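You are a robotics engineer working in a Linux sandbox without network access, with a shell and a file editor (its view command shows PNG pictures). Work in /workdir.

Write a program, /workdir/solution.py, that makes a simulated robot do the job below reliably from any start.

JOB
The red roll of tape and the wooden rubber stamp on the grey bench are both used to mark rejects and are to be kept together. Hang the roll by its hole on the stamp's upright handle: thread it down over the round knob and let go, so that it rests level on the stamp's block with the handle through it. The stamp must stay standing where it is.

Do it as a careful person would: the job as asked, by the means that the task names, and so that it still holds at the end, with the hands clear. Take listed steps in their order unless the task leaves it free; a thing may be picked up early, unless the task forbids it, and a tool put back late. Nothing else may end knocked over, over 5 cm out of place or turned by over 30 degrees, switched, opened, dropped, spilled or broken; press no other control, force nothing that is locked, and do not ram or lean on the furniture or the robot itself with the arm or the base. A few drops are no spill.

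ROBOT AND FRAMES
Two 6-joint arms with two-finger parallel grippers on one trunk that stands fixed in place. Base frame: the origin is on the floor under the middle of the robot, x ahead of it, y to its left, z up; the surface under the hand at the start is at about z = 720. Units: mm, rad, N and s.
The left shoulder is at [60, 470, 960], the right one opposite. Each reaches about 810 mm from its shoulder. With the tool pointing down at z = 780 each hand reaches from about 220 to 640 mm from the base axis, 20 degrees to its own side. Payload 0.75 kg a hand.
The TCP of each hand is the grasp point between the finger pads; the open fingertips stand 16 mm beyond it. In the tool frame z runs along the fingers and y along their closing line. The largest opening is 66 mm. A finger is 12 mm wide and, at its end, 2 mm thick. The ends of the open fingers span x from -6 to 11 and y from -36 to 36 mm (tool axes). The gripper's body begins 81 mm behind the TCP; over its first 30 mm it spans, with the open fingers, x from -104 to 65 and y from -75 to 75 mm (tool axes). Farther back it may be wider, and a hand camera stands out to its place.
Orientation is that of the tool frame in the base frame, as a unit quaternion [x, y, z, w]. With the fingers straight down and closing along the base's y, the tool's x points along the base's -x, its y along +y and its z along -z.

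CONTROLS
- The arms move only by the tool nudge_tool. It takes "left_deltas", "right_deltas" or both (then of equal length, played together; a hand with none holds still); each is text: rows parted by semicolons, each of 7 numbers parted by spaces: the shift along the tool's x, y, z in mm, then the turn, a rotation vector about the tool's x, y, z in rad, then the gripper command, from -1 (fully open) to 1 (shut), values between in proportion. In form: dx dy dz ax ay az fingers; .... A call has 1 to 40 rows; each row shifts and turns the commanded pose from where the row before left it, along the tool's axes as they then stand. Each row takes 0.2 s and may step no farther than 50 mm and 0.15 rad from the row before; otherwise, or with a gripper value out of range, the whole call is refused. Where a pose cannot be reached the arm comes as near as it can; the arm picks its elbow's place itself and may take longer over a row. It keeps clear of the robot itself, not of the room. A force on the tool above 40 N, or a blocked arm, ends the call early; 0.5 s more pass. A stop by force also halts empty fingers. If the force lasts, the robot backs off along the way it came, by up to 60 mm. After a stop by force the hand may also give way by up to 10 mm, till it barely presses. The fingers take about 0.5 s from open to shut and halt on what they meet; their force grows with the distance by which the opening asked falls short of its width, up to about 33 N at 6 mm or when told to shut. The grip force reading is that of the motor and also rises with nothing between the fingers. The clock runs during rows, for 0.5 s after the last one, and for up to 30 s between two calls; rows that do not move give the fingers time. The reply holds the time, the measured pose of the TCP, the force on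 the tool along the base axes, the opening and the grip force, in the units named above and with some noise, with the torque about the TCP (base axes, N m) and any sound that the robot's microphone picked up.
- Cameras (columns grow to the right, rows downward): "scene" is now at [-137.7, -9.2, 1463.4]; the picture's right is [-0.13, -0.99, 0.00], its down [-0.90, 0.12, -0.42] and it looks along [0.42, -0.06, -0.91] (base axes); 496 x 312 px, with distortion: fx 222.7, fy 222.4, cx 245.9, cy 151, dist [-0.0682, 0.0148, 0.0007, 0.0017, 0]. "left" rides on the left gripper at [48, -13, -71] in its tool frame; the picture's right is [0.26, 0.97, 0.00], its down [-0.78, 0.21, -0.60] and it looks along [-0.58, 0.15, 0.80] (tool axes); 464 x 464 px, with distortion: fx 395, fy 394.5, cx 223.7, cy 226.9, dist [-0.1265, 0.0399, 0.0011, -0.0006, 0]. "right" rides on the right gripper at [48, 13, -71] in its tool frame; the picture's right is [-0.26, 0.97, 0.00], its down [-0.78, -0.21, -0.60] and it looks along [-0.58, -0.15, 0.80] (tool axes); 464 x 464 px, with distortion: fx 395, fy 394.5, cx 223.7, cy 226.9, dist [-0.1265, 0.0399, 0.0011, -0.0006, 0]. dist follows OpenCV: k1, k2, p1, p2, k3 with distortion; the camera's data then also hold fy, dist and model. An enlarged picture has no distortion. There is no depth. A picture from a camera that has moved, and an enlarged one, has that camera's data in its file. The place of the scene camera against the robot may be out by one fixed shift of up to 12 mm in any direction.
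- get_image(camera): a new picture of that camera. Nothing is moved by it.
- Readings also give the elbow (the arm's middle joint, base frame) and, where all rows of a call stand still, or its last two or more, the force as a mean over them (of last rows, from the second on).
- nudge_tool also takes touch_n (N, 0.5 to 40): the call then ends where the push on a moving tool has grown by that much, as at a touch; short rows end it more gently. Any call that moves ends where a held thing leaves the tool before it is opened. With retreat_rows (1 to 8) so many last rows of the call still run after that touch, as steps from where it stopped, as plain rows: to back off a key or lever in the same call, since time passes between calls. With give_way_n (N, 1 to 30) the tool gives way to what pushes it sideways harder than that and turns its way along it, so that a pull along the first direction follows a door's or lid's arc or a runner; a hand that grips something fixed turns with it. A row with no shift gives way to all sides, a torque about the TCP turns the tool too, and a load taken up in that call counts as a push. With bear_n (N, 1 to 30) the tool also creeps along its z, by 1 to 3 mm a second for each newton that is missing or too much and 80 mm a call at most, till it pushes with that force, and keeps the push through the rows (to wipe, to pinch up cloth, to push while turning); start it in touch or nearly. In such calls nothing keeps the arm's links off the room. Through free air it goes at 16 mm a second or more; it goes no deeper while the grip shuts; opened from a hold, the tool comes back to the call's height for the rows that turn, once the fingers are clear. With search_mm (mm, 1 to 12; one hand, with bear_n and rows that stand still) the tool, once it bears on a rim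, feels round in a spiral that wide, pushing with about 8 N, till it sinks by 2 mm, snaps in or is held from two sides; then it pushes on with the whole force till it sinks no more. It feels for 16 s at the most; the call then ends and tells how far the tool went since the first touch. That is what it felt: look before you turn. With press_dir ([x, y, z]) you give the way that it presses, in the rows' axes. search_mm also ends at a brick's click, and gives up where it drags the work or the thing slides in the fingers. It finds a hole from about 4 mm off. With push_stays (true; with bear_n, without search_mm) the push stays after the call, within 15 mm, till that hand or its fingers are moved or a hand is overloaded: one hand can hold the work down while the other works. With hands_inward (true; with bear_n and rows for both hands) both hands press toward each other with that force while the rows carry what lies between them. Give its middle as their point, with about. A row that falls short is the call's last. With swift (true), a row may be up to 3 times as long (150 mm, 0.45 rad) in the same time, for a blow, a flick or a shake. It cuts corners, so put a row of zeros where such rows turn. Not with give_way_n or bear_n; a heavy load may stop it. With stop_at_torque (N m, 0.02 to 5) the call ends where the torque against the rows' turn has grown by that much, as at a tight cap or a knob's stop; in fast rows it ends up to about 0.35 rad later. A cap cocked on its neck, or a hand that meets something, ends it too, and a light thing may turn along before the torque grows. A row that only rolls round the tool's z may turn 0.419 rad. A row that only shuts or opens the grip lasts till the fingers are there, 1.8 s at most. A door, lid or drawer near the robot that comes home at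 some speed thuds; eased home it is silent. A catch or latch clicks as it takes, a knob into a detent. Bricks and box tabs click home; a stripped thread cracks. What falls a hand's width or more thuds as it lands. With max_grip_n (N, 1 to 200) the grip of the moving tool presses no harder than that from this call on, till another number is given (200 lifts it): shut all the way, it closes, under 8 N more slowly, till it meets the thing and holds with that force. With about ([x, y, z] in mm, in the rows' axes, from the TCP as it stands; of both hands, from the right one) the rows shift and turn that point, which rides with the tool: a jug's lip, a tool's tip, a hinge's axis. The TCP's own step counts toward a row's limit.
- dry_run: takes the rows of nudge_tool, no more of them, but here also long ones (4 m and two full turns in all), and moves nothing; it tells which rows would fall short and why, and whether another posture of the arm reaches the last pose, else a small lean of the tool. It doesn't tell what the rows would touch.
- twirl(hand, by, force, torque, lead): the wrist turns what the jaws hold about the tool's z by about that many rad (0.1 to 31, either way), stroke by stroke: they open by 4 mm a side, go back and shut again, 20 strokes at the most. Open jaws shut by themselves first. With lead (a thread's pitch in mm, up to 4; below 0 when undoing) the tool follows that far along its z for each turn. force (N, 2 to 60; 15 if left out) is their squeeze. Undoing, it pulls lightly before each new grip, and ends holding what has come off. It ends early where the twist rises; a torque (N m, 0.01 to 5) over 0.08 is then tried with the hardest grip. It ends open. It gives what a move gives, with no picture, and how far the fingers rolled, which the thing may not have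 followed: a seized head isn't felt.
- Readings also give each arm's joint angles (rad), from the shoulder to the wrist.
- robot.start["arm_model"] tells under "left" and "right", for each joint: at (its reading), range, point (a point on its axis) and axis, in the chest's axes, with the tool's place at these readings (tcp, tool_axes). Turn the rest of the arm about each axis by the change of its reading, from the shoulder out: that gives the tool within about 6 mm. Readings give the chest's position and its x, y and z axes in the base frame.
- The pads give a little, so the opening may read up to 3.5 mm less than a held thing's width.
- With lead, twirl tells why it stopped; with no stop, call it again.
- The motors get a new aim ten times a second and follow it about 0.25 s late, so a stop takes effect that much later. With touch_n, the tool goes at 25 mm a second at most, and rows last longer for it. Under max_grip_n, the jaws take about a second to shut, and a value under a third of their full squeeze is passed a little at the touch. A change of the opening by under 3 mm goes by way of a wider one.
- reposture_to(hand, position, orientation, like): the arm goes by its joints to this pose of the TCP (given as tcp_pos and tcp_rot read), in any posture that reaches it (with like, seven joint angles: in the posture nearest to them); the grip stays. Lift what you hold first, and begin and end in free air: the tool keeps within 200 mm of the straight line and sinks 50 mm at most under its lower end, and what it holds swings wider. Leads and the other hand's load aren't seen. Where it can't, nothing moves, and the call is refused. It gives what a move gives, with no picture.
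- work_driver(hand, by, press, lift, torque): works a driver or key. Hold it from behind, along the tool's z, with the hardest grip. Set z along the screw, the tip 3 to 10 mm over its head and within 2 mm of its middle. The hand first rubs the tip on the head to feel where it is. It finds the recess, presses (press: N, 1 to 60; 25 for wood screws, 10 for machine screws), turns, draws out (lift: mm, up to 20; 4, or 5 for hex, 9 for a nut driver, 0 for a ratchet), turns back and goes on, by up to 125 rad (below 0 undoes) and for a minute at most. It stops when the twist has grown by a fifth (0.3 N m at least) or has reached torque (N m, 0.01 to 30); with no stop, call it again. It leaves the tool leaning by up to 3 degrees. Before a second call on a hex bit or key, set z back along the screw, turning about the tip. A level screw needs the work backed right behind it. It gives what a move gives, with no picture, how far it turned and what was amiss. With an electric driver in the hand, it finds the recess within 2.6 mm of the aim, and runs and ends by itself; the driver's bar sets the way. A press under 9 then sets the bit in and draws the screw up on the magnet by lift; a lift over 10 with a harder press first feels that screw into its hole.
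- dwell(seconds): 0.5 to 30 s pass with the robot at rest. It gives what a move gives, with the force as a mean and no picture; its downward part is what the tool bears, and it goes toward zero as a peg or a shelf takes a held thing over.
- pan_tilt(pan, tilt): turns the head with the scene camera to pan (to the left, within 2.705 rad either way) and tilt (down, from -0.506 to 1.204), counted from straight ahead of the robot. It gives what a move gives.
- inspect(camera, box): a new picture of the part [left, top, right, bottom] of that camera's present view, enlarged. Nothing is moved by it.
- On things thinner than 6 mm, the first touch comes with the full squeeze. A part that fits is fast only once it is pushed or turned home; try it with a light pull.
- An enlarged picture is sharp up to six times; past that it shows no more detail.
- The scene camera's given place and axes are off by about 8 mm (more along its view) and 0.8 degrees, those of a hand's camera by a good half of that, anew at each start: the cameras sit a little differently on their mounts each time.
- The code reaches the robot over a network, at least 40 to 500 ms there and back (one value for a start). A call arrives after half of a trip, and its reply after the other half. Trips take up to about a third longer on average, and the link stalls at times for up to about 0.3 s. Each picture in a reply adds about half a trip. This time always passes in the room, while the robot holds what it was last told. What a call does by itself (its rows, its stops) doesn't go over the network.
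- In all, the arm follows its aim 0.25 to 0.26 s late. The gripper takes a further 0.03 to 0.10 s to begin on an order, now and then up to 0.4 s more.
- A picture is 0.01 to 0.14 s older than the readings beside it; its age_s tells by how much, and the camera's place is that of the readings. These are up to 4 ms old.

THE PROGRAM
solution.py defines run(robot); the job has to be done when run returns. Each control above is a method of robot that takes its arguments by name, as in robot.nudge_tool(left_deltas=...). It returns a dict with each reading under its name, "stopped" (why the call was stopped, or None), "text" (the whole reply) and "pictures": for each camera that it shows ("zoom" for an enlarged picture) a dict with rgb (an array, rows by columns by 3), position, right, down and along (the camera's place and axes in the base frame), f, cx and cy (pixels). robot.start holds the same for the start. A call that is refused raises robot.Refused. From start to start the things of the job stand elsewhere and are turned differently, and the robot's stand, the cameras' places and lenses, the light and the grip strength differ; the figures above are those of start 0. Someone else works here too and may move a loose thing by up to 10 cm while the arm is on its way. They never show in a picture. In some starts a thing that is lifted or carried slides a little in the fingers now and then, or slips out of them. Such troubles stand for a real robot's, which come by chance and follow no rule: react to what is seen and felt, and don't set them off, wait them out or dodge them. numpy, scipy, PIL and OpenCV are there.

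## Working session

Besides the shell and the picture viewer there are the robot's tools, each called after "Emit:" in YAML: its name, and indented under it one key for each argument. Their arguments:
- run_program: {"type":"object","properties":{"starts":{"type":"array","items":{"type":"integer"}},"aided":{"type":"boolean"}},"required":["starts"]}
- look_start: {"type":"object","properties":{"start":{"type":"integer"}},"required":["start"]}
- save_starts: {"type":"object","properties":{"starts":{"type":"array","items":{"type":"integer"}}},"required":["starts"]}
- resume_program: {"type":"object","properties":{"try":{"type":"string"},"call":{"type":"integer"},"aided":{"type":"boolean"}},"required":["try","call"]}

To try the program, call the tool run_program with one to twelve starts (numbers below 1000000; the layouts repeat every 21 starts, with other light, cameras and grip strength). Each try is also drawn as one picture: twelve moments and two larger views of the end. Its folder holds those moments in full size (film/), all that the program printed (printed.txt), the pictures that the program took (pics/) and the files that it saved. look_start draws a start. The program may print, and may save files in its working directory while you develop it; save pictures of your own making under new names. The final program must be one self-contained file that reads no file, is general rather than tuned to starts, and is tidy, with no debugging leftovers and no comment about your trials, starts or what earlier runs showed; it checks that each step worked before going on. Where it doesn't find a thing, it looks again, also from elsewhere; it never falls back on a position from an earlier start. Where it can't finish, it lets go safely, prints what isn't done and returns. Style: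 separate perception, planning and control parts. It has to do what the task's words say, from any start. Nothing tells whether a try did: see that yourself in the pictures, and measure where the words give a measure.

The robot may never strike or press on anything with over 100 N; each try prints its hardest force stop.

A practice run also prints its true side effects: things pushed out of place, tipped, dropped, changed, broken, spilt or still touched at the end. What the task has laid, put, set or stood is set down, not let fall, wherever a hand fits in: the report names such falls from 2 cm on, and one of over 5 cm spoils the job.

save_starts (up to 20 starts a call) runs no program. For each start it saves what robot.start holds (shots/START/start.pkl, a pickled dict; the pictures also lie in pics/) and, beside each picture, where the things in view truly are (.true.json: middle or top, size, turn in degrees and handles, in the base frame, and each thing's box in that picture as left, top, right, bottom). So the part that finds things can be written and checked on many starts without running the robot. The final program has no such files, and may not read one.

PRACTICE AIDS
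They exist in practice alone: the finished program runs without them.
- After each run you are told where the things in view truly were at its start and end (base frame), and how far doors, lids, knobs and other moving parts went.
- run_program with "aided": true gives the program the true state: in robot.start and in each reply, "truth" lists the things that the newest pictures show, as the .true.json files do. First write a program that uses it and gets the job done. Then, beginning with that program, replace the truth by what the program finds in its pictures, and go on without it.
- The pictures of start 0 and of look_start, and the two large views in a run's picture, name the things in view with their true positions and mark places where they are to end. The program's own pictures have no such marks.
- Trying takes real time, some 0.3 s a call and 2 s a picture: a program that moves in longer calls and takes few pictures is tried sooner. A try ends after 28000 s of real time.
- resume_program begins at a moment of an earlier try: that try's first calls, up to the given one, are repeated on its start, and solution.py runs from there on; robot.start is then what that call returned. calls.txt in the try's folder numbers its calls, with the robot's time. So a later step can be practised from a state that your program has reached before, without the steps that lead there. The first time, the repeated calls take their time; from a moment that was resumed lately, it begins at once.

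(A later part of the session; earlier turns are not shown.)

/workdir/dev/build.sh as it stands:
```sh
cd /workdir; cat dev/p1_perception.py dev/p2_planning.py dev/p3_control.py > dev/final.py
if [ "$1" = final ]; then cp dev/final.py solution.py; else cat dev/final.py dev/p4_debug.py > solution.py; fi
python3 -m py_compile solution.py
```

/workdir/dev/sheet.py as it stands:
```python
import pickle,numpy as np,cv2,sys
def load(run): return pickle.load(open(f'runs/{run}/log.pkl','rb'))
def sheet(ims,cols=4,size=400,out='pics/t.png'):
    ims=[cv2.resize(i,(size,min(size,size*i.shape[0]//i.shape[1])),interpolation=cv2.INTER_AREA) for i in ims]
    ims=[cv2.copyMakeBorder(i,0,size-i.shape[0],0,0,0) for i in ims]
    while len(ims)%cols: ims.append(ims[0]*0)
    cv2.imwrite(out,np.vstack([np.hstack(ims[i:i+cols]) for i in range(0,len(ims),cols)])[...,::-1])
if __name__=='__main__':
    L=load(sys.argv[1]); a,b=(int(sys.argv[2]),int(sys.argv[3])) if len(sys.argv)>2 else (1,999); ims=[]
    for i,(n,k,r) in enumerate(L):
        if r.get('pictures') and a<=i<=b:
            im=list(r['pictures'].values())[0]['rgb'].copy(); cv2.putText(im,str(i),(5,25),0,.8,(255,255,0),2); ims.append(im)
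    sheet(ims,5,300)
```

```bash
cd /workdir; ls -la runs runs/007_start0 runs/008_start0; cat runs/008_start0/printed.txt | head -30; sh dev/build.sh; ls -la solution.py
```

```text
runs:
total 36
drwxr-xr-x 9 agent agent 4096 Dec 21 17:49 .
drwxr-xr-x 8 agent agent 4096 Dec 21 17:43 ..
drwxr-xr-x 4 agent agent 4096 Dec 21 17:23 003_start0
drwxr-xr-x 4 agent agent 4096 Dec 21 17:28 004_start1
drwxr-xr-x 4 agent agent 4096 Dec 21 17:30 005_start13
drwxr-xr-x 4 agent agent 4096 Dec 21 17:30 005_start4
drwxr-xr-x 4 agent agent 4096 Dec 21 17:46 006_start0
drwxr-xr-x 4 agent agent 4096 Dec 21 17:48 007_start0
drwxr-xr-x 3 agent agent 4096 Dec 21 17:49 008_start0

runs/007_start0:
total 4476
drwxr-xr-x 4 agent agent    4096 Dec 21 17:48 .
drwxr-xr-x 9 agent agent    4096 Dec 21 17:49 ..
-rw-r--r-- 1 agent agent     962 Jan  1  1970 calls.txt
drwxr-xr-x 2 agent agent    4096 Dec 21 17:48 film
-rw-r--r-- 1 agent agent 1302214 Jan  1  1970 film.png
-rw-r--r-- 1 agent agent 3250294 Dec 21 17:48 log.pkl
drwxr-xr-x 2 agent agent    4096 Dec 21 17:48 pics
-rw-r--r-- 1 agent agent     507 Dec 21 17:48 printed.txt
-rw-r--r-- 1 agent agent    2545 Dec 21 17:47 solution.py

runs/008_start0:
total 876
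drwxr-xr-x 3 agent agent   4096 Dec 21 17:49 .
drwxr-xr-x 9 agent agent   4096 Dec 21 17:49 ..
-rw-r--r-- 1 agent agent    872 Jan  1  1970 calls.txt
drwxr-xr-x 2 agent agent   4096 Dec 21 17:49 film
-rw-r--r-- 1 agent agent 869756 Jan  1  1970 film.png
-rw-r--r-- 1 agent agent    536 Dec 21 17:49 printed.txt
-rw-r--r-- 1 agent agent   2180 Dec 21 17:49 solution.py
15.2 14.5 0.2 [352.4, -2.0, 752.7] [([366.0, 24.0, 746.0], 0), ([368.0, 27.0, 759.0], 0)]
18.5 18.6 0.1 [352.0, -1.0, 752.8] [([366.0, 24.0, 746.0], 0), ([368.0, 27.0, 759.0], 0)]
22 21.6 0.1 [352.0, -0.8, 752.8] [([366.0, 25.0, 746.0], 0), ([368.0, 28.0, 759.0], 0)]
25.5 25.8 0.0 [352.0, -0.7, 752.8] [([366.0, 27.0, 746.0], 0), ([368.0, 30.0, 759.0], 0)]
29 28.5 0.0 [352.0, -0.5, 752.7] [([366.0, 28.0, 746.0], 0), ([368.0, 31.0, 759.0], 0)]
32.5 32.8 0.0 [351.9, -0.5, 752.5] [([367.0, 30.0, 746.0], 0), ([369.0, 33.0, 759.0], 0)]
-rw-r--r-- 1 agent agent 50248 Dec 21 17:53 solution.py
```

Emit:
run_program:
  starts: [0,3,4]
  aided: true

```text
start 0: the program ran to its end; ended at 106 s after 80 calls; force stops 0; side effects: none; picture: runs/009_start0/film.png
truly, at the start (base frame, mm): roll of marking tape middle [341.0, -238.0, 729.0], turned 152.0 degrees; rubber stamp middle [367.0, 25.0, 759.0], turned 157.0 degrees; test button middle [492.0, -390.0, 772.0], slid to -0.0 (shut 0.0, open 4.0); circuit board middle [517.0, -220.0, 729.0], turned -86.0 degrees; lid middle [617.0, 160.0, 930.0], turned -70.0 degrees; flash button middle [492.0, -440.0, 772.0], slid to -0.0 (shut 0.0, open 4.0); small white cup middle [517.0, 0.0, 759.0], turned -90.0 degrees; hex key middle [592.0, -260.0, 722.0], turned -85.0 degrees; battery pack middle [557.0, -100.0, 731.0], turned -80.0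 degrees; water bottle middle [617.0, 160.0, 826.0], turned -70.0 degrees; tester lid middle [628.0, -470.0, 800.0], turned to -0.0 degrees (shut 0.0, open 100.0)
truly, at the end (base frame, mm): roll of marking tape middle [357.0, 8.0, 742.0], turned 175.0 degrees; rubber stamp middle [363.0, 20.0, 761.0], turned 153.0 degrees; small white cup middle [517.0, 0.0, 759.0], turned -90.0 degrees; battery pack middle [557.0, -100.0, 731.0], turned -80.0 degrees; test button middle [492.0, -390.0, 772.0], slid to -0.0 (shut 0.0, open 4.0); flash button middle [492.0, -440.0, 772.0], slid to -0.0 (shut 0.0, open 4.0); water bottle middle [617.0, 160.0, 826.0], turned -70.0 degrees; circuit board middle [517.0, -220.0, 729.0], turned -86.0 degrees; lid middle [617.0, 160.0, 930.0], turned -70.0 degrees; aluminium plate middle [507.0, 270.0, 721.0], turned -96.0 degrees; tester lid clamp middle [571.0, -568.0, 817.0], turned to 90.0 degrees (shut 0.0, open 90.0); tester lid middle [628.0, -470.0, 800.0], turned to -0.0 degrees (shut 0.0, open 100.0); battery pack middle [687.0, -35.0, 731.0], turned -95.0 degrees; sprung pin bed middle [630.0, -470.0, 768.0], slid to -0.0 (shut 0.0, open 1.0); hex key middle [592.0, -260.0, 722.0], turned -85.0 degrees; aluminium plate middle [607.0, 290.0, 721.0], turned -82.0 degrees
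truly, parts that move: test button slides from 0 (shut) to 4 (open) mm: -0 at the start, -0 to -0 on the way, -0 at the end; flash button slides from 0 (shut) to 4 (open) mm: -0 at the start, -0 to -0 on the way, -0 at the end; tester lid turns from 0 (shut) to 100 (open) degrees: -0 at the start, -0 to -0 on the way, -0 at the end; inspect button slides from 0 (shut) to 4 (open) mm: -0 at the start, -0 to -0 on the way, -0 at the end; engrave button slides from 0 (shut) to 4 (open) mm: -0 at the start, -0 to -0 on the way, -0 at the end; main switch turns from 0 (shut) to 90 (open) degrees: 0 at the start, 0 to 0 on the way, 0 at the end; tester lid clamp turns from 0 (shut) to 90 (open) degrees: 90 at the start, 90 to 90 on the way, 90 at the end; sprung pin bed slides from 0 (shut) to 1 (open) mm: -0 at the start, -0 to -0 on the way, -0 at the end
Setback: the roll has moved.
Done: the roll rests level on the stamp's block, the handle through it.

start 3: the program ran to its end; ended at 235 s after 166 calls; force stops 0; side effects: none; picture: runs/009_start3/film.png
truly, at the start (base frame, mm): roll of marking tape middle [343.0, -173.0, 729.0], turned -92.0 degrees; rubber stamp middle [357.0, 215.0, 759.0], turned -57.0 degrees; circuit board middle [521.0, -120.0, 729.0], turned -86.0 degrees; test button middle [492.0, -290.0, 772.0], slid to -0.0 (shut 0.0, open 4.0); lid middle [621.0, 260.0, 930.0], turned -70.0 degrees; small white cup middle [521.0, 100.0, 759.0], turned -90.0 degrees; battery pack middle [561.0, 0.0, 731.0], turned -80.0 degrees; flash button middle [492.0, -340.0, 772.0], slid to -0.0 (shut 0.0, open 4.0); hex key middle [596.0, -160.0, 722.0], turned -85.0 degrees; water bottle middle [621.0, 260.0, 826.0], turned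 -70.0 degrees; aluminium plate middle [511.0, 370.0, 721.0], turned -96.0 degrees; tester lid middle [628.0, -370.0, 800.0], turned to -0.0 degrees (shut 0.0, open 100.0)
truly, at the end (base frame, mm): roll of marking tape middle [349.0, 205.0, 746.0], turned -12.0 degrees; rubber stamp middle [351.0, 209.0, 759.0], turned -47.0 degrees; aluminium plate middle [511.0, 370.0, 721.0], turned -96.0 degrees; small white cup middle [521.0, 100.0, 759.0], turned -90.0 degrees; water bottle middle [621.0, 260.0, 826.0], turned -70.0 degrees; flash button middle [492.0, -340.0, 772.0], slid to -0.0 (shut 0.0, open 4.0); lid middle [621.0, 260.0, 930.0], turned -70.0 degrees; test button middle [492.0, -290.0, 772.0], slid to -0.0 (shut 0.0, open 4.0); tester lid clamp middle [571.0, -468.0, 817.0], turned to 90.0 degrees (shut 0.0, open 90.0); aluminium plate middle [611.0, 390.0, 721.0], turned -82.0 degrees; inspect button middle [550.0, 520.0, 787.0], slid to -0.0 (shut 0.0, open 4.0); battery pack middle [561.0, 0.0, 731.0], turned -80.0 degrees; tester lid middle [628.0, -370.0, 800.0], turned to -0.0 degrees (shut 0.0, open 100.0); reset button middle [630.0, 495.0, 787.0], slid to -0.0 (shut 0.0, open 4.0); sprung pin bed middle [630.0, -370.0, 768.0], slid to -0.0 (shut 0.0, open 1.0); engrave button middle [550.0, 600.0, 787.0], slid to -0.0 (shut 0.0, open 4.0)
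truly, parts that move: test button slides from 0 (shut) to 4 (open) mm: -0 at the start, -0 to -0 on the way, -0 at the end; flash button slides from 0 (shut) to 4 (open) mm: -0 at the start, -0 to -0 on the way, -0 at the end; tester lid turns from 0 (shut) to 100 (open) degrees: -0 at the start, -0 to -0 on the way, -0 at the end; inspect button slides from 0 (shut) to 4 (open) mm: -0 at the start, -0 to -0 on the way, -0 at the end; engrave button slides from 0 (shut) to 4 (open) mm: -0 at the start, -0 to -0 on the way, -0 at the end; reset button slides from 0 (shut) to 4 (open) mm: -0 at the start, -0 to -0 on the way, -0 at the end; main switch turns from 0 (shut) to 90 (open) degrees: 0 at the start, 0 to 0 on the way, 0 at the end; tester lid clamp turns from 0 (shut) to 90 (open) degrees: 90 at the start, 90 to 90 on the way, 90 at the end
Done: the roll rests level on the stamp's block, the handle through it.

start 4: the program ran to its end; ended at 330 s after 269 calls; force stops 0; side effects: none; picture: runs/009_start4/film.png
truly, at the start (base frame, mm): roll of marking tape middle [412.0, -255.0, 729.0], turned 168.0 degrees; rubber stamp middle [457.0, 82.0, 759.0], turned -31.0 degrees; lid middle [693.0, 160.0, 930.0], turned -70.0 degrees; small white cup middle [593.0, 0.0, 759.0], turned -90.0 degrees; water bottle middle [693.0, 160.0, 826.0], turned -70.0 degrees; aluminium plate middle [583.0, 270.0, 721.0], turned -96.0 degrees; battery pack middle [633.0, -100.0, 731.0], turned -80.0 degrees
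truly, at the end (base frame, mm): roll of marking tape middle [445.0, 79.0, 744.0], turned 124.0 degrees; rubber stamp middle [435.0, 73.0, 759.0], turned -14.0 degrees; small white cup middle [593.0, 0.0, 759.0], turned -90.0 degrees; lid middle [693.0, 160.0, 930.0], turned -70.0 degrees; aluminium plate middle [583.0, 270.0, 721.0], turned -96.0 degrees; water bottle middle [693.0, 160.0, 826.0], turned -70.0 degrees; battery pack middle [633.0, -100.0, 731.0], turned -80.0 degrees; circuit board middle [593.0, -220.0, 729.0], turned -86.0 degrees; test button middle [642.0, -390.0, 772.0], slid to -0.0 (shut 0.0, open 4.0); flash button middle [642.0, -440.0, 772.0], slid to -0.0 (shut 0.0, open 4.0); aluminium plate middle [683.0, 290.0, 721.0], turned -82.0 degrees; battery pack middle [763.0, -35.0, 731.0], turned -95.0 degrees; hex key middle [668.0, -260.0, 722.0], turned -85.0 degrees
truly, parts that move: inspect button slides from 0 (shut) to 4 (open) mm: -0 at the start, -0 to -0 on the way, -0 at the end; engrave button slides from 0 (shut) to 4 (open) mm: -0 at the start, -0 to -0 on the way, -0 at the end; test button slides from 0 (shut) to 4 (open) mm: -0 at the start, -0 to -0 on the way, -0 at the end; flash button slides from 0 (shut) to 4 (open) mm: -0 at the start, -0 to -0 on the way, -0 at the end; tester lid turns from 0 (shut) to 100 (open) degrees: -0 at the start, -0 to -0 on the way, -0 at the end; tester lid clamp turns from 0 (shut) to 90 (open) degrees: 90 at the start, 90 to 90 on the way, 90 at the end; sprung pin bed slides from 0 (shut) to 1 (open) mm: -0 at the start, -0 to -0 on the way, -0 at the end
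Setback: this grip does not do for threading.
Setback: the stamp is no longer where it was.
Setback: the stamp is no longer where it was.
Setback: the roll has moved.
Not done.
```

```bash
cd /workdir; cat runs/009_start0/dbg.txt | cut -c1-200
```

```text
[1 3s] move left [330.2 376.1 990. ] err [-2.8 -0.9 -0.4] n 1
[2 5s] move right [ 330.  -375.9  990. ] err [-1.5  0.1  1.9] n 1
[5 6s] find roll [ 331.6 -230.   739.5] ax[ 1.9 -0.6] m0.98 o0.91 s0.92 sd4.1/1.1
[5 6s] find stamp [360.3  30.9 737.6] ax[0.5 0.2] m0.96 o0.91 s0.91 sd5.4/0.8
[6 12s] move right [325.4  39.7 867.6] err [ -0.2  -1.6 -13.8] n 1
[7 12s] fingers [ 3.2  1.4 -0.2]
[7 12s] find stamp [371.   29.7 732.7] ax[-2.  -0.7] m1.00 o0.97 s0.97 sd0.6/0.4
[8 16s] move right [ 317.7 -196.1  850.7] err [1.3 0.5 3.6] n 1
[9 16s] find roll [ 338.2 -236.2  726.2] ax[ 0.2 -0.3] m0.98 o0.97 s0.98 sd0.3/0.4
[11 19s] move right [ 314.7 -261.4  860. ] err [0.5 1.7 1.7] n 1
[12 20s] move right [ 314.7 -261.4  798.9] err [-0.9 -2.7 -2.8] n 1
[13 20s] track roll None [ 342.5 -242.   728.8] ax[0.1 0.2] m0.24 o0.29 s0.26 sd0.6/0.5
[14 23s] move right [ 313.7 -263.6  841.6] err [0.6 0.6 4.2] n 1
[15 24s] move right [ 314.3 -263.   860. ] err [ 0.7  0.2 -0.6] n 1
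[16 25s] Setback: the roll has moved.
[17 28s] move right [ 330.  -375.9  990. ] err [-2.7 -0.3 -0.2] n 1
[20 29s] find roll [ 389.1 -265.8  742. ] ax[ 2.2 -0.4] m0.98 o0.91 s0.92 sd4.4/1.1
[20 29s] find stamp [360.3  30.8 737.7] ax[0.4 0.3] m0.96 o0.91 s0.91 sd5.4/0.8
[21 35s] move right [328.8  38.3 861.7] err [ -3.1  -0.3 -10.7] n 1
[22 35s] find stamp [367.1  28.2 731.8] ax[-0.  0.] m1.00 o0.98 s0.99 sd0.6/0.4
[23 39s] move right [ 382.1 -229.1  853. ] err [2.8 3.7 2.6] n 1
[24 39s] find roll [ 397.9 -275.7  726.6] ax[-0.1  0.4] m0.99 o0.96 s0.99 sd0.3/0.4
[26 42s] move right [ 370. -295.  860.] err [-0.8 -1.8  2.4] n 1
[27 43s] move right [ 370.  -295.   798.7] err [-1.1  0.4 -0.3] n 1
[28 43s] track roll [ 401.7 -274.7  725.2] ax[0.2 0.2] m1.00 o0.98 s0.56 sd0.2/0.4 
[29 46s] move right [ 373.9 -294.8  762.7] err [ 1.2  0.  -0.6] n 1
[30 46s] track roll [ 401.3 -273.8  724.9] ax[0. 0.] m0.98 o0.98 s0.47 sd0.2/0.4 
[31 48s] move right [ 373.5 -293.9  737.4] err [-0.5  1.4  0.2] n 1
[32 48s] track roll [ 401.  -273.1  725.3] ax[-0.1  0.1] m0.80 o0.95 s0.40 sd0.2/0.2 
[34 51s] move right [ 374.1 -291.9  752.9] err [-0.2  0.1 -0.7] n 1
[35 51s] track roll [ 401.2 -274.   739.7] ax[-0.2  0.5] m1.00 o0.96 s0.36 sd0.2/0.3 
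[35 51s] track roll None [ 401.2 -271.5  740.1] ax[-0.2  0.1] m0.42 o0.83 s0.31 sd0.0/0.0
[35 51s]    grip [ 1.3 32.9 12.9] [0.4 0.1] w 11.9 Troll [401.0, -277.0, 744.0] 0
[36 53s] move right [ 373.3 -291.4  860. ] err [-1.4  0.5  0.6] n 1
[37 56s] move right [353.3  -6.8 860. ] err [ 2.4 -3.3 -6.5] n 1
[38 57s] move right [353.3  -6.8 826.4] err [-0.7 -1.   1.7] n 1
[39 57s] track roll [364.8  25.4 825.9] ax[ -7.4 -15.3] m0.93 o0.97 s0.36 sd0.2/3.1 
[39 57s] track roll [364.9  25.4 825.6] ax[ -7.7 -15.2] m0.93 o0.97 s0.36 sd0.0/0.0 
[39 57s]    grip [ 1.3 32.9 12.9] [0.4 0.1] w 11.9 Troll [366.0, 18.0, 827.0] 17
[39 57s] track stamp [366.5  33.6 733.6] ax[ 0.6 -0.4] m0.97 o0.95 s0.41 sd0.6/0.2 
[39 57s]    rel [-2.2  8.1 92. ] 17.3 T rel[-1.8  6.8 90. ] tilt 17 st[367.0, 25.0, 759.0] 0
[40 58s] move right [353.   -1.6 828.3] err [ 0.3 -0.2  0.5] n 1
[41 58s] track roll [365.4  31.4 826.7] ax[ -7.  -15.1] m0.93 o0.97 s0.36 sd0.2/3.0 
[41 58s] track roll [365.5  31.5 826.3] ax[ -7.4 -14.9] m0.92 o0.96 s0.36 sd0.0/0.0 
[41 58s]    grip [ 1.3 32.9 12.9] [0.4 0.1] w 11.9 Troll [367.0, 24.0, 828.0] 17
[41 58s] track stamp [366.7  33.4 733.1] ax[ 0.1 -0.1] m0.98 o0.95 s0.41 sd0.6/0.2 
[41 58s]    rel [ 0.2  2.3 93.1] 16.9 T rel[-0.4  0.9 91. ] tilt 17 st[367.0, 25.0, 759.0] 0
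[44 63s] move right [353.2  -1.8 787.9] err [3.1 1.6 2.4] n 3
[45 63s] track roll [368.7  32.8 788.6] ax[ -6.9 -15.8] m0.94 o0.95 s0.36 sd0.2/3.1 
[45 63s] track roll [368.8  32.9 788.1] ax[ -7.3 -15.6] m0.93 o0.94 s0.36 sd0.0/0.0 
[45 63s]    grip [ 1.3 32.9 12.9] [0.4 0.1] w 11.9 Troll [370.0, 26.0, 790.0] 17
[45 63s] track stamp None [367.8  32.8 733.5] ax[0.1 0.3] m0.65 o0.93 s0.47 sd0.6/0.3
[45 63s]    rel [-2.1 -0.4 54.9] 17.5 T rel[-2.4 -2.1 53. ] tilt 17 st[367.0, 25.0, 759.0] 0
[47 66s] move right [353.2  -1.8 787.9] err [-0.5 -0.3 -0.4] n 2
[48 66s] track roll [364.6  31.1 785.4] ax[ -7.1 -15.4] m0.94 o0.97 s0.36 sd0.2/3.1 
[48 66s] track roll [364.6  31.2 785.1] ax[ -7.4 -15.1] m0.94 o0.96 s0.36 sd0.0/0.0 
[48 66s]    grip [ 1.2 32.9 12.9] [0.4 0.1] w 11.9 Troll [366.0, 24.0, 787.0] 17
[48 66s] track stamp [366.9  32.8 734.2] ax[0.1 0.3] m0.66 o0.93 s0.48 sd0.6/0.3 
[48 66s]    rel [ 1.4  2.4 50.8] 17.0 T rel[ 0.5  1.3 50. ] tilt 17 st[367.0, 25.0, 759.0] 0
[51 71s] move right [353.6  -2.6 760.8] err [ 2.2 -0.6 -0.3] n 3
[52 71s] track roll [367.4  30.1 761. ] ax[ -8.2 -18.6] m0.97 o0.97 s0.34 sd0.3/3.4 
[52 71s] track roll [368.   30.2 757.9] ax[ -7.4 -15.1] m0.90 o0.94 s0.35 sd0.0/0.0 
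[52 71s]    grip [ 1.2 32.9 12.9] [0.4 0.1] w 11.9 Troll [370.0, 23.0, 760.0] 17
[52 71s] track stamp [369.5  35.2 730.2] ax[0.  0.3] m0.90 o0.97 s0.43 sd0.6/0.3 
[52 71s]    rel [-0.7  5.2 27.7] 17.1 T rel[-3.5  0.7 23. ] tilt 17 st[367.0, 25.0, 759.0] 0
[53 72s] move right [357.   -0.4 756.8] err [-0.6  0.3  0.9] n 1
[54 72s] track roll [366.9  33.4 758.3] ax[ -7.9 -18.9] m0.87 o0.97 s0.33 sd0.4/3.4 
[54 72s] track roll [367.5  33.6 755.3] ax[ -6.9 -15.4] m0.79 o0.94 s0.35 sd0.0/0.0 
[54 72s]    grip [ 1.2 32.9 12.9] [0.4 0.1] w 11.9 Troll [369.0, 26.0, 757.0] 17
[54 72s] track stamp [369.9  35.2 729.2] ax[0.1 0.3] m0.91 o0.96 s0.40 sd0.6/0.3 
[54 72s]    rel [ 1.5  2.5 26.1] 17.1 T rel[-1.5 -1.7 20. ] tilt 17 st[367.0, 25.0, 759.0] 0
[57 76s] move right [357.1  -0.4 745.8] err [1.2 1.6 5. ] n 3
[58 76s] track roll [369.4  34.  752. ] ax[ -8.6 -20.2] m0.86 o0.96 s0.34 sd0.4/3.6 
[58 76s] track roll [369.8  34.4 748.5] ax[ -7.5 -15.7] m0.72 o0.94 s0.35 sd0.0/0.0 
[58 76s]    grip [ 1.2 32.9 12.9] [0.4 0.1] w 11.8 Troll [372.0, 26.0, 751.0] 18
[58 76s] track stamp [371.2  37.  731.1] ax[-0.1 -0.1] m0.87 o0.96 s0.35 sd0.4/0.3 
[58 76s]    rel [ 0.1  2.9 17.4] 17.7 T rel[-3.7 -1.6 13. ] tilt 18 st[368.0, 26.0, 760.0] 4
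[61 80s] move right [357.4   1.8 747.7] err [1.  1.8 2.2] n 3
[62 80s] track roll [370.7  35.6 752.1] ax[-10.7 -21.3] m0.88 o0.97 s0.34 sd0.4/3.7 
[62 80s] track roll None [371.1  36.4 747.6] ax[ -7.8 -15.2] m0.61 o0.91 s0.35 sd0.0/0.0
[62 80s]    grip [ 1.2 33.4  8.3] [ 0.6 -7.1] w 12.0 Troll [373.0, 28.0, 751.0] 20
[62 80s] track stamp [370.   38.1 733.6] ax[-0.  -0.1] m0.79 o0.95 s0.31 sd0.5/0.3 
[62 80s]    rel [-1.8  1.8 18.4] 24.5 T rel[-3.6  0.6 14. ] tilt 20 st[370.0, 30.0, 759.0] 0
[65 84s] move right [355.2   4.3 750. ] err [ 0.9 -0.3  0.8] n 3
[66 84s] track roll [369.5  35.5 748.8] ax[ -7.9 -15.3] m0.90 o0.97 s0.34 sd0.5/3.0 
[66 84s] track roll [369.5  35.7 748.5] ax[ -8.2 -14.9] m0.90 o0.96 s0.34 sd0.0/0.0 
[66 84s]    grip [ 1.1 33.4  8.3] [ 0.6 -7.1] w 12.2 Troll [371.0, 28.0, 749.0] 13
[66 84s] track stamp [368.8  38.3 734.3] ax[-0. -0.] m0.71 o0.93 s0.29 sd0.4/0.3 
[66 84s]    rel [-1.9  1.9 14.2] 17.2 T rel[-3.1  1.9 12. ] tilt 13 st[369.0, 31.0, 759.0] 1
[68 89s] move right [351.9  -2.9 794.6] err [-17.4 -11.1 -27.7] n 1
[69 90s] move right [334.5 -14.  860. ] err [-6.3 -6.5  4.4] n 1
[71 94s] move right [336.   42.8 850. ] err [-3.3 -3.2  1.5] n 1
[72 94s] track stamp None [364.9  33.7 734.3] ax[-0.  -0.4] m0.47 o0.42 s0.37 sd0.8/0.6
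[72 94s] track roll None [361.6  31.6 744.1] ax[-2.8 20. ] m0.22 o0.16 s0.22 sd1.4/1.5
[72 94s] find roll [351.7  15.  738.9] ax[ -9.3 -17.5] m0.83 o0.95 s0.80 sd0.3/3.4
[73 96s] move right [316.5  48.  891.4] err [-5.3 -4.1 -0.9] n 1
[74 96s] track stamp None [364.7  33.  734.5] ax[-0.  -0.5] m0.48 o0.44 s0.37 sd0.9/0.6
[74 96s] track roll None [363.2  28.  733.1] ax[-6.8 11.6] m0.22 o0.18 s0.25 sd1.4/2.9
[74 96s] find roll [351.3  14.2 738.9] ax[ -9.5 -17.6] m0.85 o0.94 s0.81 sd0.5/3.4
[75 100s] move right [ 330.  -375.9  990. ] err [ 7.  -5.8 12.9] n 1
[78 101s] find roll [353.6  14.  736.8] ax[ -7.  -13.4] m0.91 o0.90 s0.80 sd3.8/3.0
[78 101s] find stamp [367.2  32.7 731.2] ax[ -8.8 -17.4] m0.92 o0.89 s0.60 sd9.6/4.1
[79 105s] move left [333.5  18.5 850. ] err [ 2.   0.8 -4.3] n 1
[80 105s] fingers [ 0.4  5.9 -2.7]
[80 105s] track stamp [364.4  27.8 737.7] ax[ -7.  -17.2] m0.99 o0.96 s0.73 sd0.4/0.3 
[80 105s] track roll None [359.   23.4 744.6] ax[ -0.8 -31.1] m0.19 o0.18 s0.23 sd1.1/2.8
[80 105s] find roll [355.1   8.9 739.8] ax[ -6.7 -16.3] m0.87 o0.94 s0.79 sd0.3/3.0
[80 105s] RESULT [ -0.6 -19.3   8.8] 1.0 T rel[-0.1 13.4  3. ] tilt 20 st[363.0, 20.0, 761.0] 20
[80 105s] Done: the roll rests level on the stamp's block, the handle through it.
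```

View /workdir/runs/009_start0/film.png

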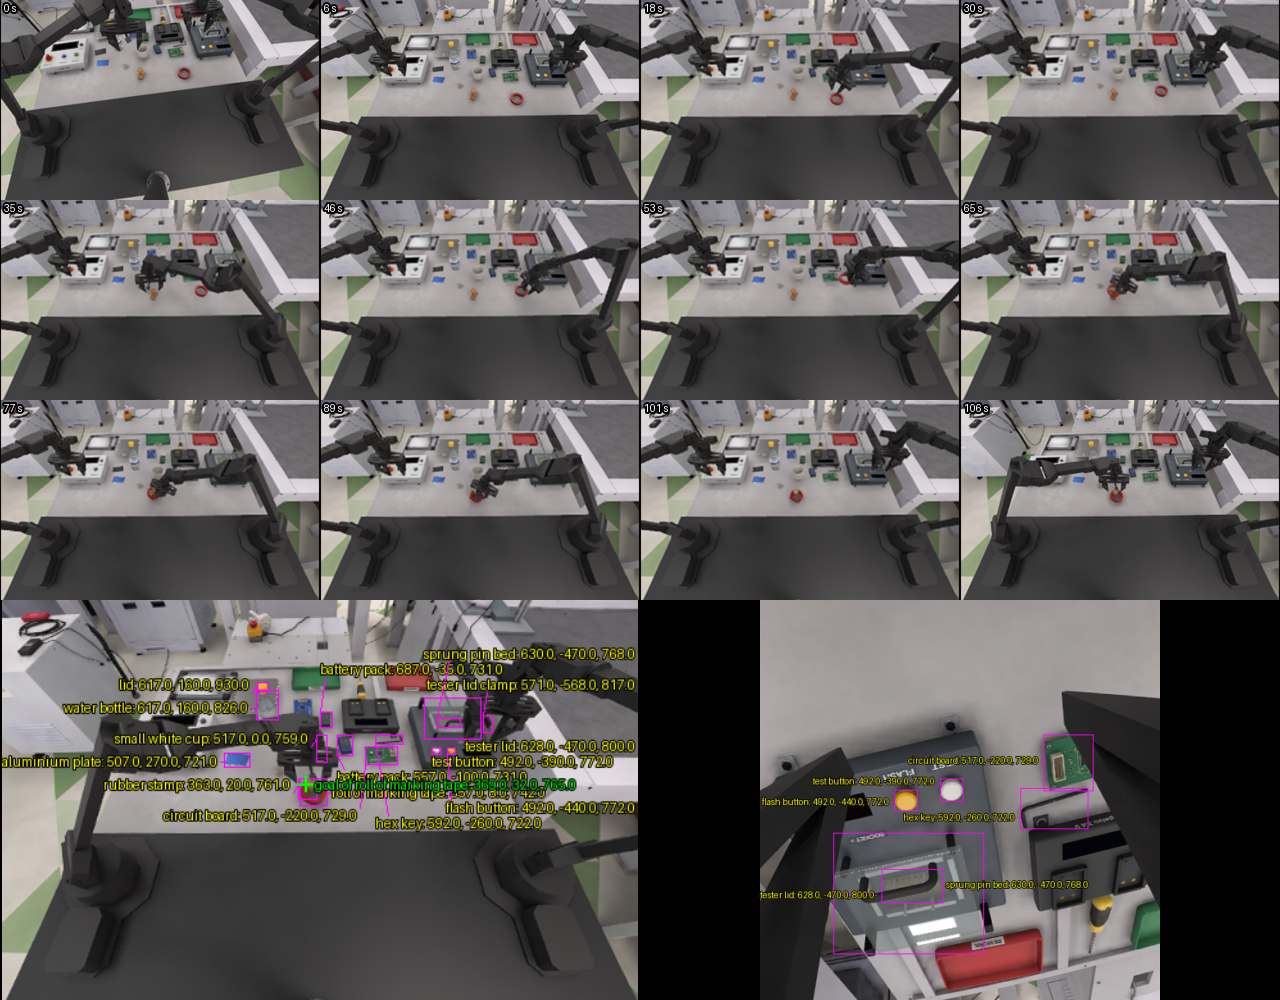

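```bash
cd /workdir; cat dev/tr.py; python3 dev/tr.py 009_start0 48 72 right | cut -c1-230; sed -n 55,72p runs/009_start0/calls.txt | cut -c1-400
```

```text
import sys; sys.path.insert(0,'dev')
from sheet import *
L=load(sys.argv[1]); side=sys.argv[4] if len(sys.argv)>4 else 'right'
for i in range(int(sys.argv[2]),min(len(L),int(sys.argv[3])+1)):
    n,k,r=L[i]; T={x['name'][:2]:x for x in r.get('truth') or [] if x['name'].startswith(('roll','rubber'))}
    print(i,n[:5],r.get(side+'_tcp_pos'),r.get(side+'_grip_width'),r.get(side+'_contact_force'),[(x['centre'],x['tilt']) for x in T.values()],r.get('stopped') or '',[l for l in r['text'].split('\n') if 'sound' in l or 'heard' in l] or '')
48 get_i None None None [([366.0, 24.0, 787.0], 17), ([367.0, 25.0, 759.0], 0)]  
49 nudge [355.9, -2.6, 763.1] 11.9 [-9.3, -14.0, 4.8] [([370.0, 23.0, 762.0], 17), ([367.0, 25.0, 759.0], 0)]  
50 nudge [352.3, -1.2, 759.8] 11.9 [-8.9, -15.8, 4.4] [([366.0, 24.0, 759.0], 17), ([367.0, 25.0, 759.0], 0)]  
51 nudge [355.8, -3.2, 760.5] 11.9 [7.5, 13.3, -6.8] [([370.0, 23.0, 760.0], 17), ([367.0, 25.0, 759.0], 0)]  
52 get_i None None None [([370.0, 23.0, 760.0], 17), ([367.0, 25.0, 759.0], 0)]  
53 nudge [356.4, -0.1, 757.7] 11.9 [-8.5, -10.8, 5.1] [([369.0, 26.0, 757.0], 17), ([367.0, 25.0, 759.0], 0)]  
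54 get_i None None None [([369.0, 26.0, 757.0], 17), ([367.0, 25.0, 759.0], 0)]  
55 nudge [359.5, 2.7, 752.1] 11.9 [-6.2, -11.6, 8.3] [([373.0, 29.0, 752.0], 18), ([369.0, 27.0, 759.0], 0)]  
56 nudge [359.9, 3.1, 751.5] 11.8 [6.2, 10.1, 11.3] [([373.0, 28.0, 752.0], 18), ([369.0, 27.0, 759.0], 0)]  
57 nudge [358.3, 1.2, 750.8] 11.8 [7.7, 10.9, 14.2] [([372.0, 27.0, 751.0], 18), ([368.0, 26.0, 759.0], 4)]  
58 get_i None None None [([372.0, 26.0, 751.0], 18), ([368.0, 26.0, 760.0], 4)]  
59 nudge [357.9, 1.5, 750.8] 11.9 [-5.3, -12.5, 17.8] [([372.0, 27.0, 751.0], 17), ([369.0, 28.0, 759.0], 0)]  
60 nudge [358.5, 3.1, 749.7] 12.0 [4.9, 5.3, 19.4] [([372.0, 28.0, 751.0], 20), ([370.0, 30.0, 759.0], 0)]  
61 nudge [358.4, 3.6, 749.9] 12.0 [-7.5, -14.7, 19.2] [([373.0, 28.0, 751.0], 20), ([370.0, 30.0, 759.0], 0)]  
62 get_i None None None [([373.0, 28.0, 751.0], 20), ([370.0, 30.0, 759.0], 0)]  
63 nudge [357.5, 3.8, 751.3] 12.0 [-7.2, -16.2, 19.0] [([372.0, 28.0, 749.0], 12), ([370.0, 31.0, 759.0], 0)]  
64 nudge [357.1, 4.1, 750.7] 12.2 [10.7, 12.2, 20.0] [([372.0, 28.0, 749.0], 13), ([370.0, 31.0, 759.0], 1)]  
65 nudge [356.1, 4.0, 750.8] 12.2 [-0.4, -9.7, 18.6] [([371.0, 28.0, 749.0], 13), ([369.0, 31.0, 759.0], 1)]  
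66 get_i None None None [([371.0, 28.0, 749.0], 13), ([369.0, 31.0, 759.0], 1)]  
67 nudge [355.7, 4.2, 750.3] 17.2 [6.8, 10.5, -1.3] [([372.0, 29.0, 746.0], 0), ([372.0, 36.0, 759.0], 0)]  
68 nudge [334.5, -14.0, 766.9] 17.2 [8.8, 14.4, -8.1] [([357.0, 8.0, 742.0], 20), ([363.0, 20.0, 761.0], 20)]  
69 nudge [328.2, -20.5, 864.4] 17.2 [-0.3, -1.9, -8.1] [([357.0, 8.0, 742.0], 20), ([363.0, 20.0, 761.0], 20)]  
70 nudge [328.0, -19.6, 866.8] 66.1 [-0.2, -2.7, -7.8] [([357.0, 8.0, 742.0], 20), ([363.0, 20.0, 761.0], 20)]  
71 nudge [332.7, 39.6, 851.5] 66.1 [-9.9, -20.4, 0.3] [([357.0, 8.0, 742.0], 20), ([363.0, 20.0, 761.0], 20)]  
72 get_i None None None [([357.0, 8.0, 742.0], 20), ([363.0, 20.0, 761.0], 20)]  
55 74.3 s nudge_tool
56 75.4 s nudge_tool
57 76.5 s nudge_tool
58 76.7 s get_image
59 78.2 s nudge_tool
60 79.3 s nudge_tool
61 80.4 s nudge_tool
62 80.5 s get_image
63 82.2 s nudge_tool
64 83.2 s nudge_tool
65 84.3 s nudge_tool
66 84.5 s get_image
67 86.8 s nudge_tool
68 88.7 s nudge_tool
69 90.4 s nudge_tool
70 92.1 s nudge_tool
71 93.6 s nudge_tool
72 93.8 s get_image
```

```bash
cd /workdir; cat dev/sheet.py; python3 dev/sheet.py 009_start0 38 81
```

```text
import pickle,numpy as np,cv2,sys
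def load(run): return pickle.load(open(f'runs/{run}/log.pkl','rb'))
def sheet(ims,cols=4,size=400,out='pics/t.png'):
    ims=[cv2.resize(i,(size,min(size,size*i.shape[0]//i.shape[1])),interpolation=cv2.INTER_AREA) for i in ims]
    ims=[cv2.copyMakeBorder(i,0,size-i.shape[0],0,0,0) for i in ims]
    while len(ims)%cols: ims.append(ims[0]*0)
    cv2.imwrite(out,np.vstack([np.hstack(ims[i:i+cols]) for i in range(0,len(ims),cols)])[...,::-1])
if __name__=='__main__':
    L=load(sys.argv[1]); a,b=(int(sys.argv[2]),int(sys.argv[3])) if len(sys.argv)>2 else (1,999); ims=[]
    for i,(n,k,r) in enumerate(L):
        if r.get('pictures') and a<=i<=b:
            im=list(r['pictures'].values())[0]['rgb'].copy(); cv2.putText(im,str(i),(5,25),0,.8,(255,255,0),2); ims.append(im)
    sheet(ims,5,300)
```

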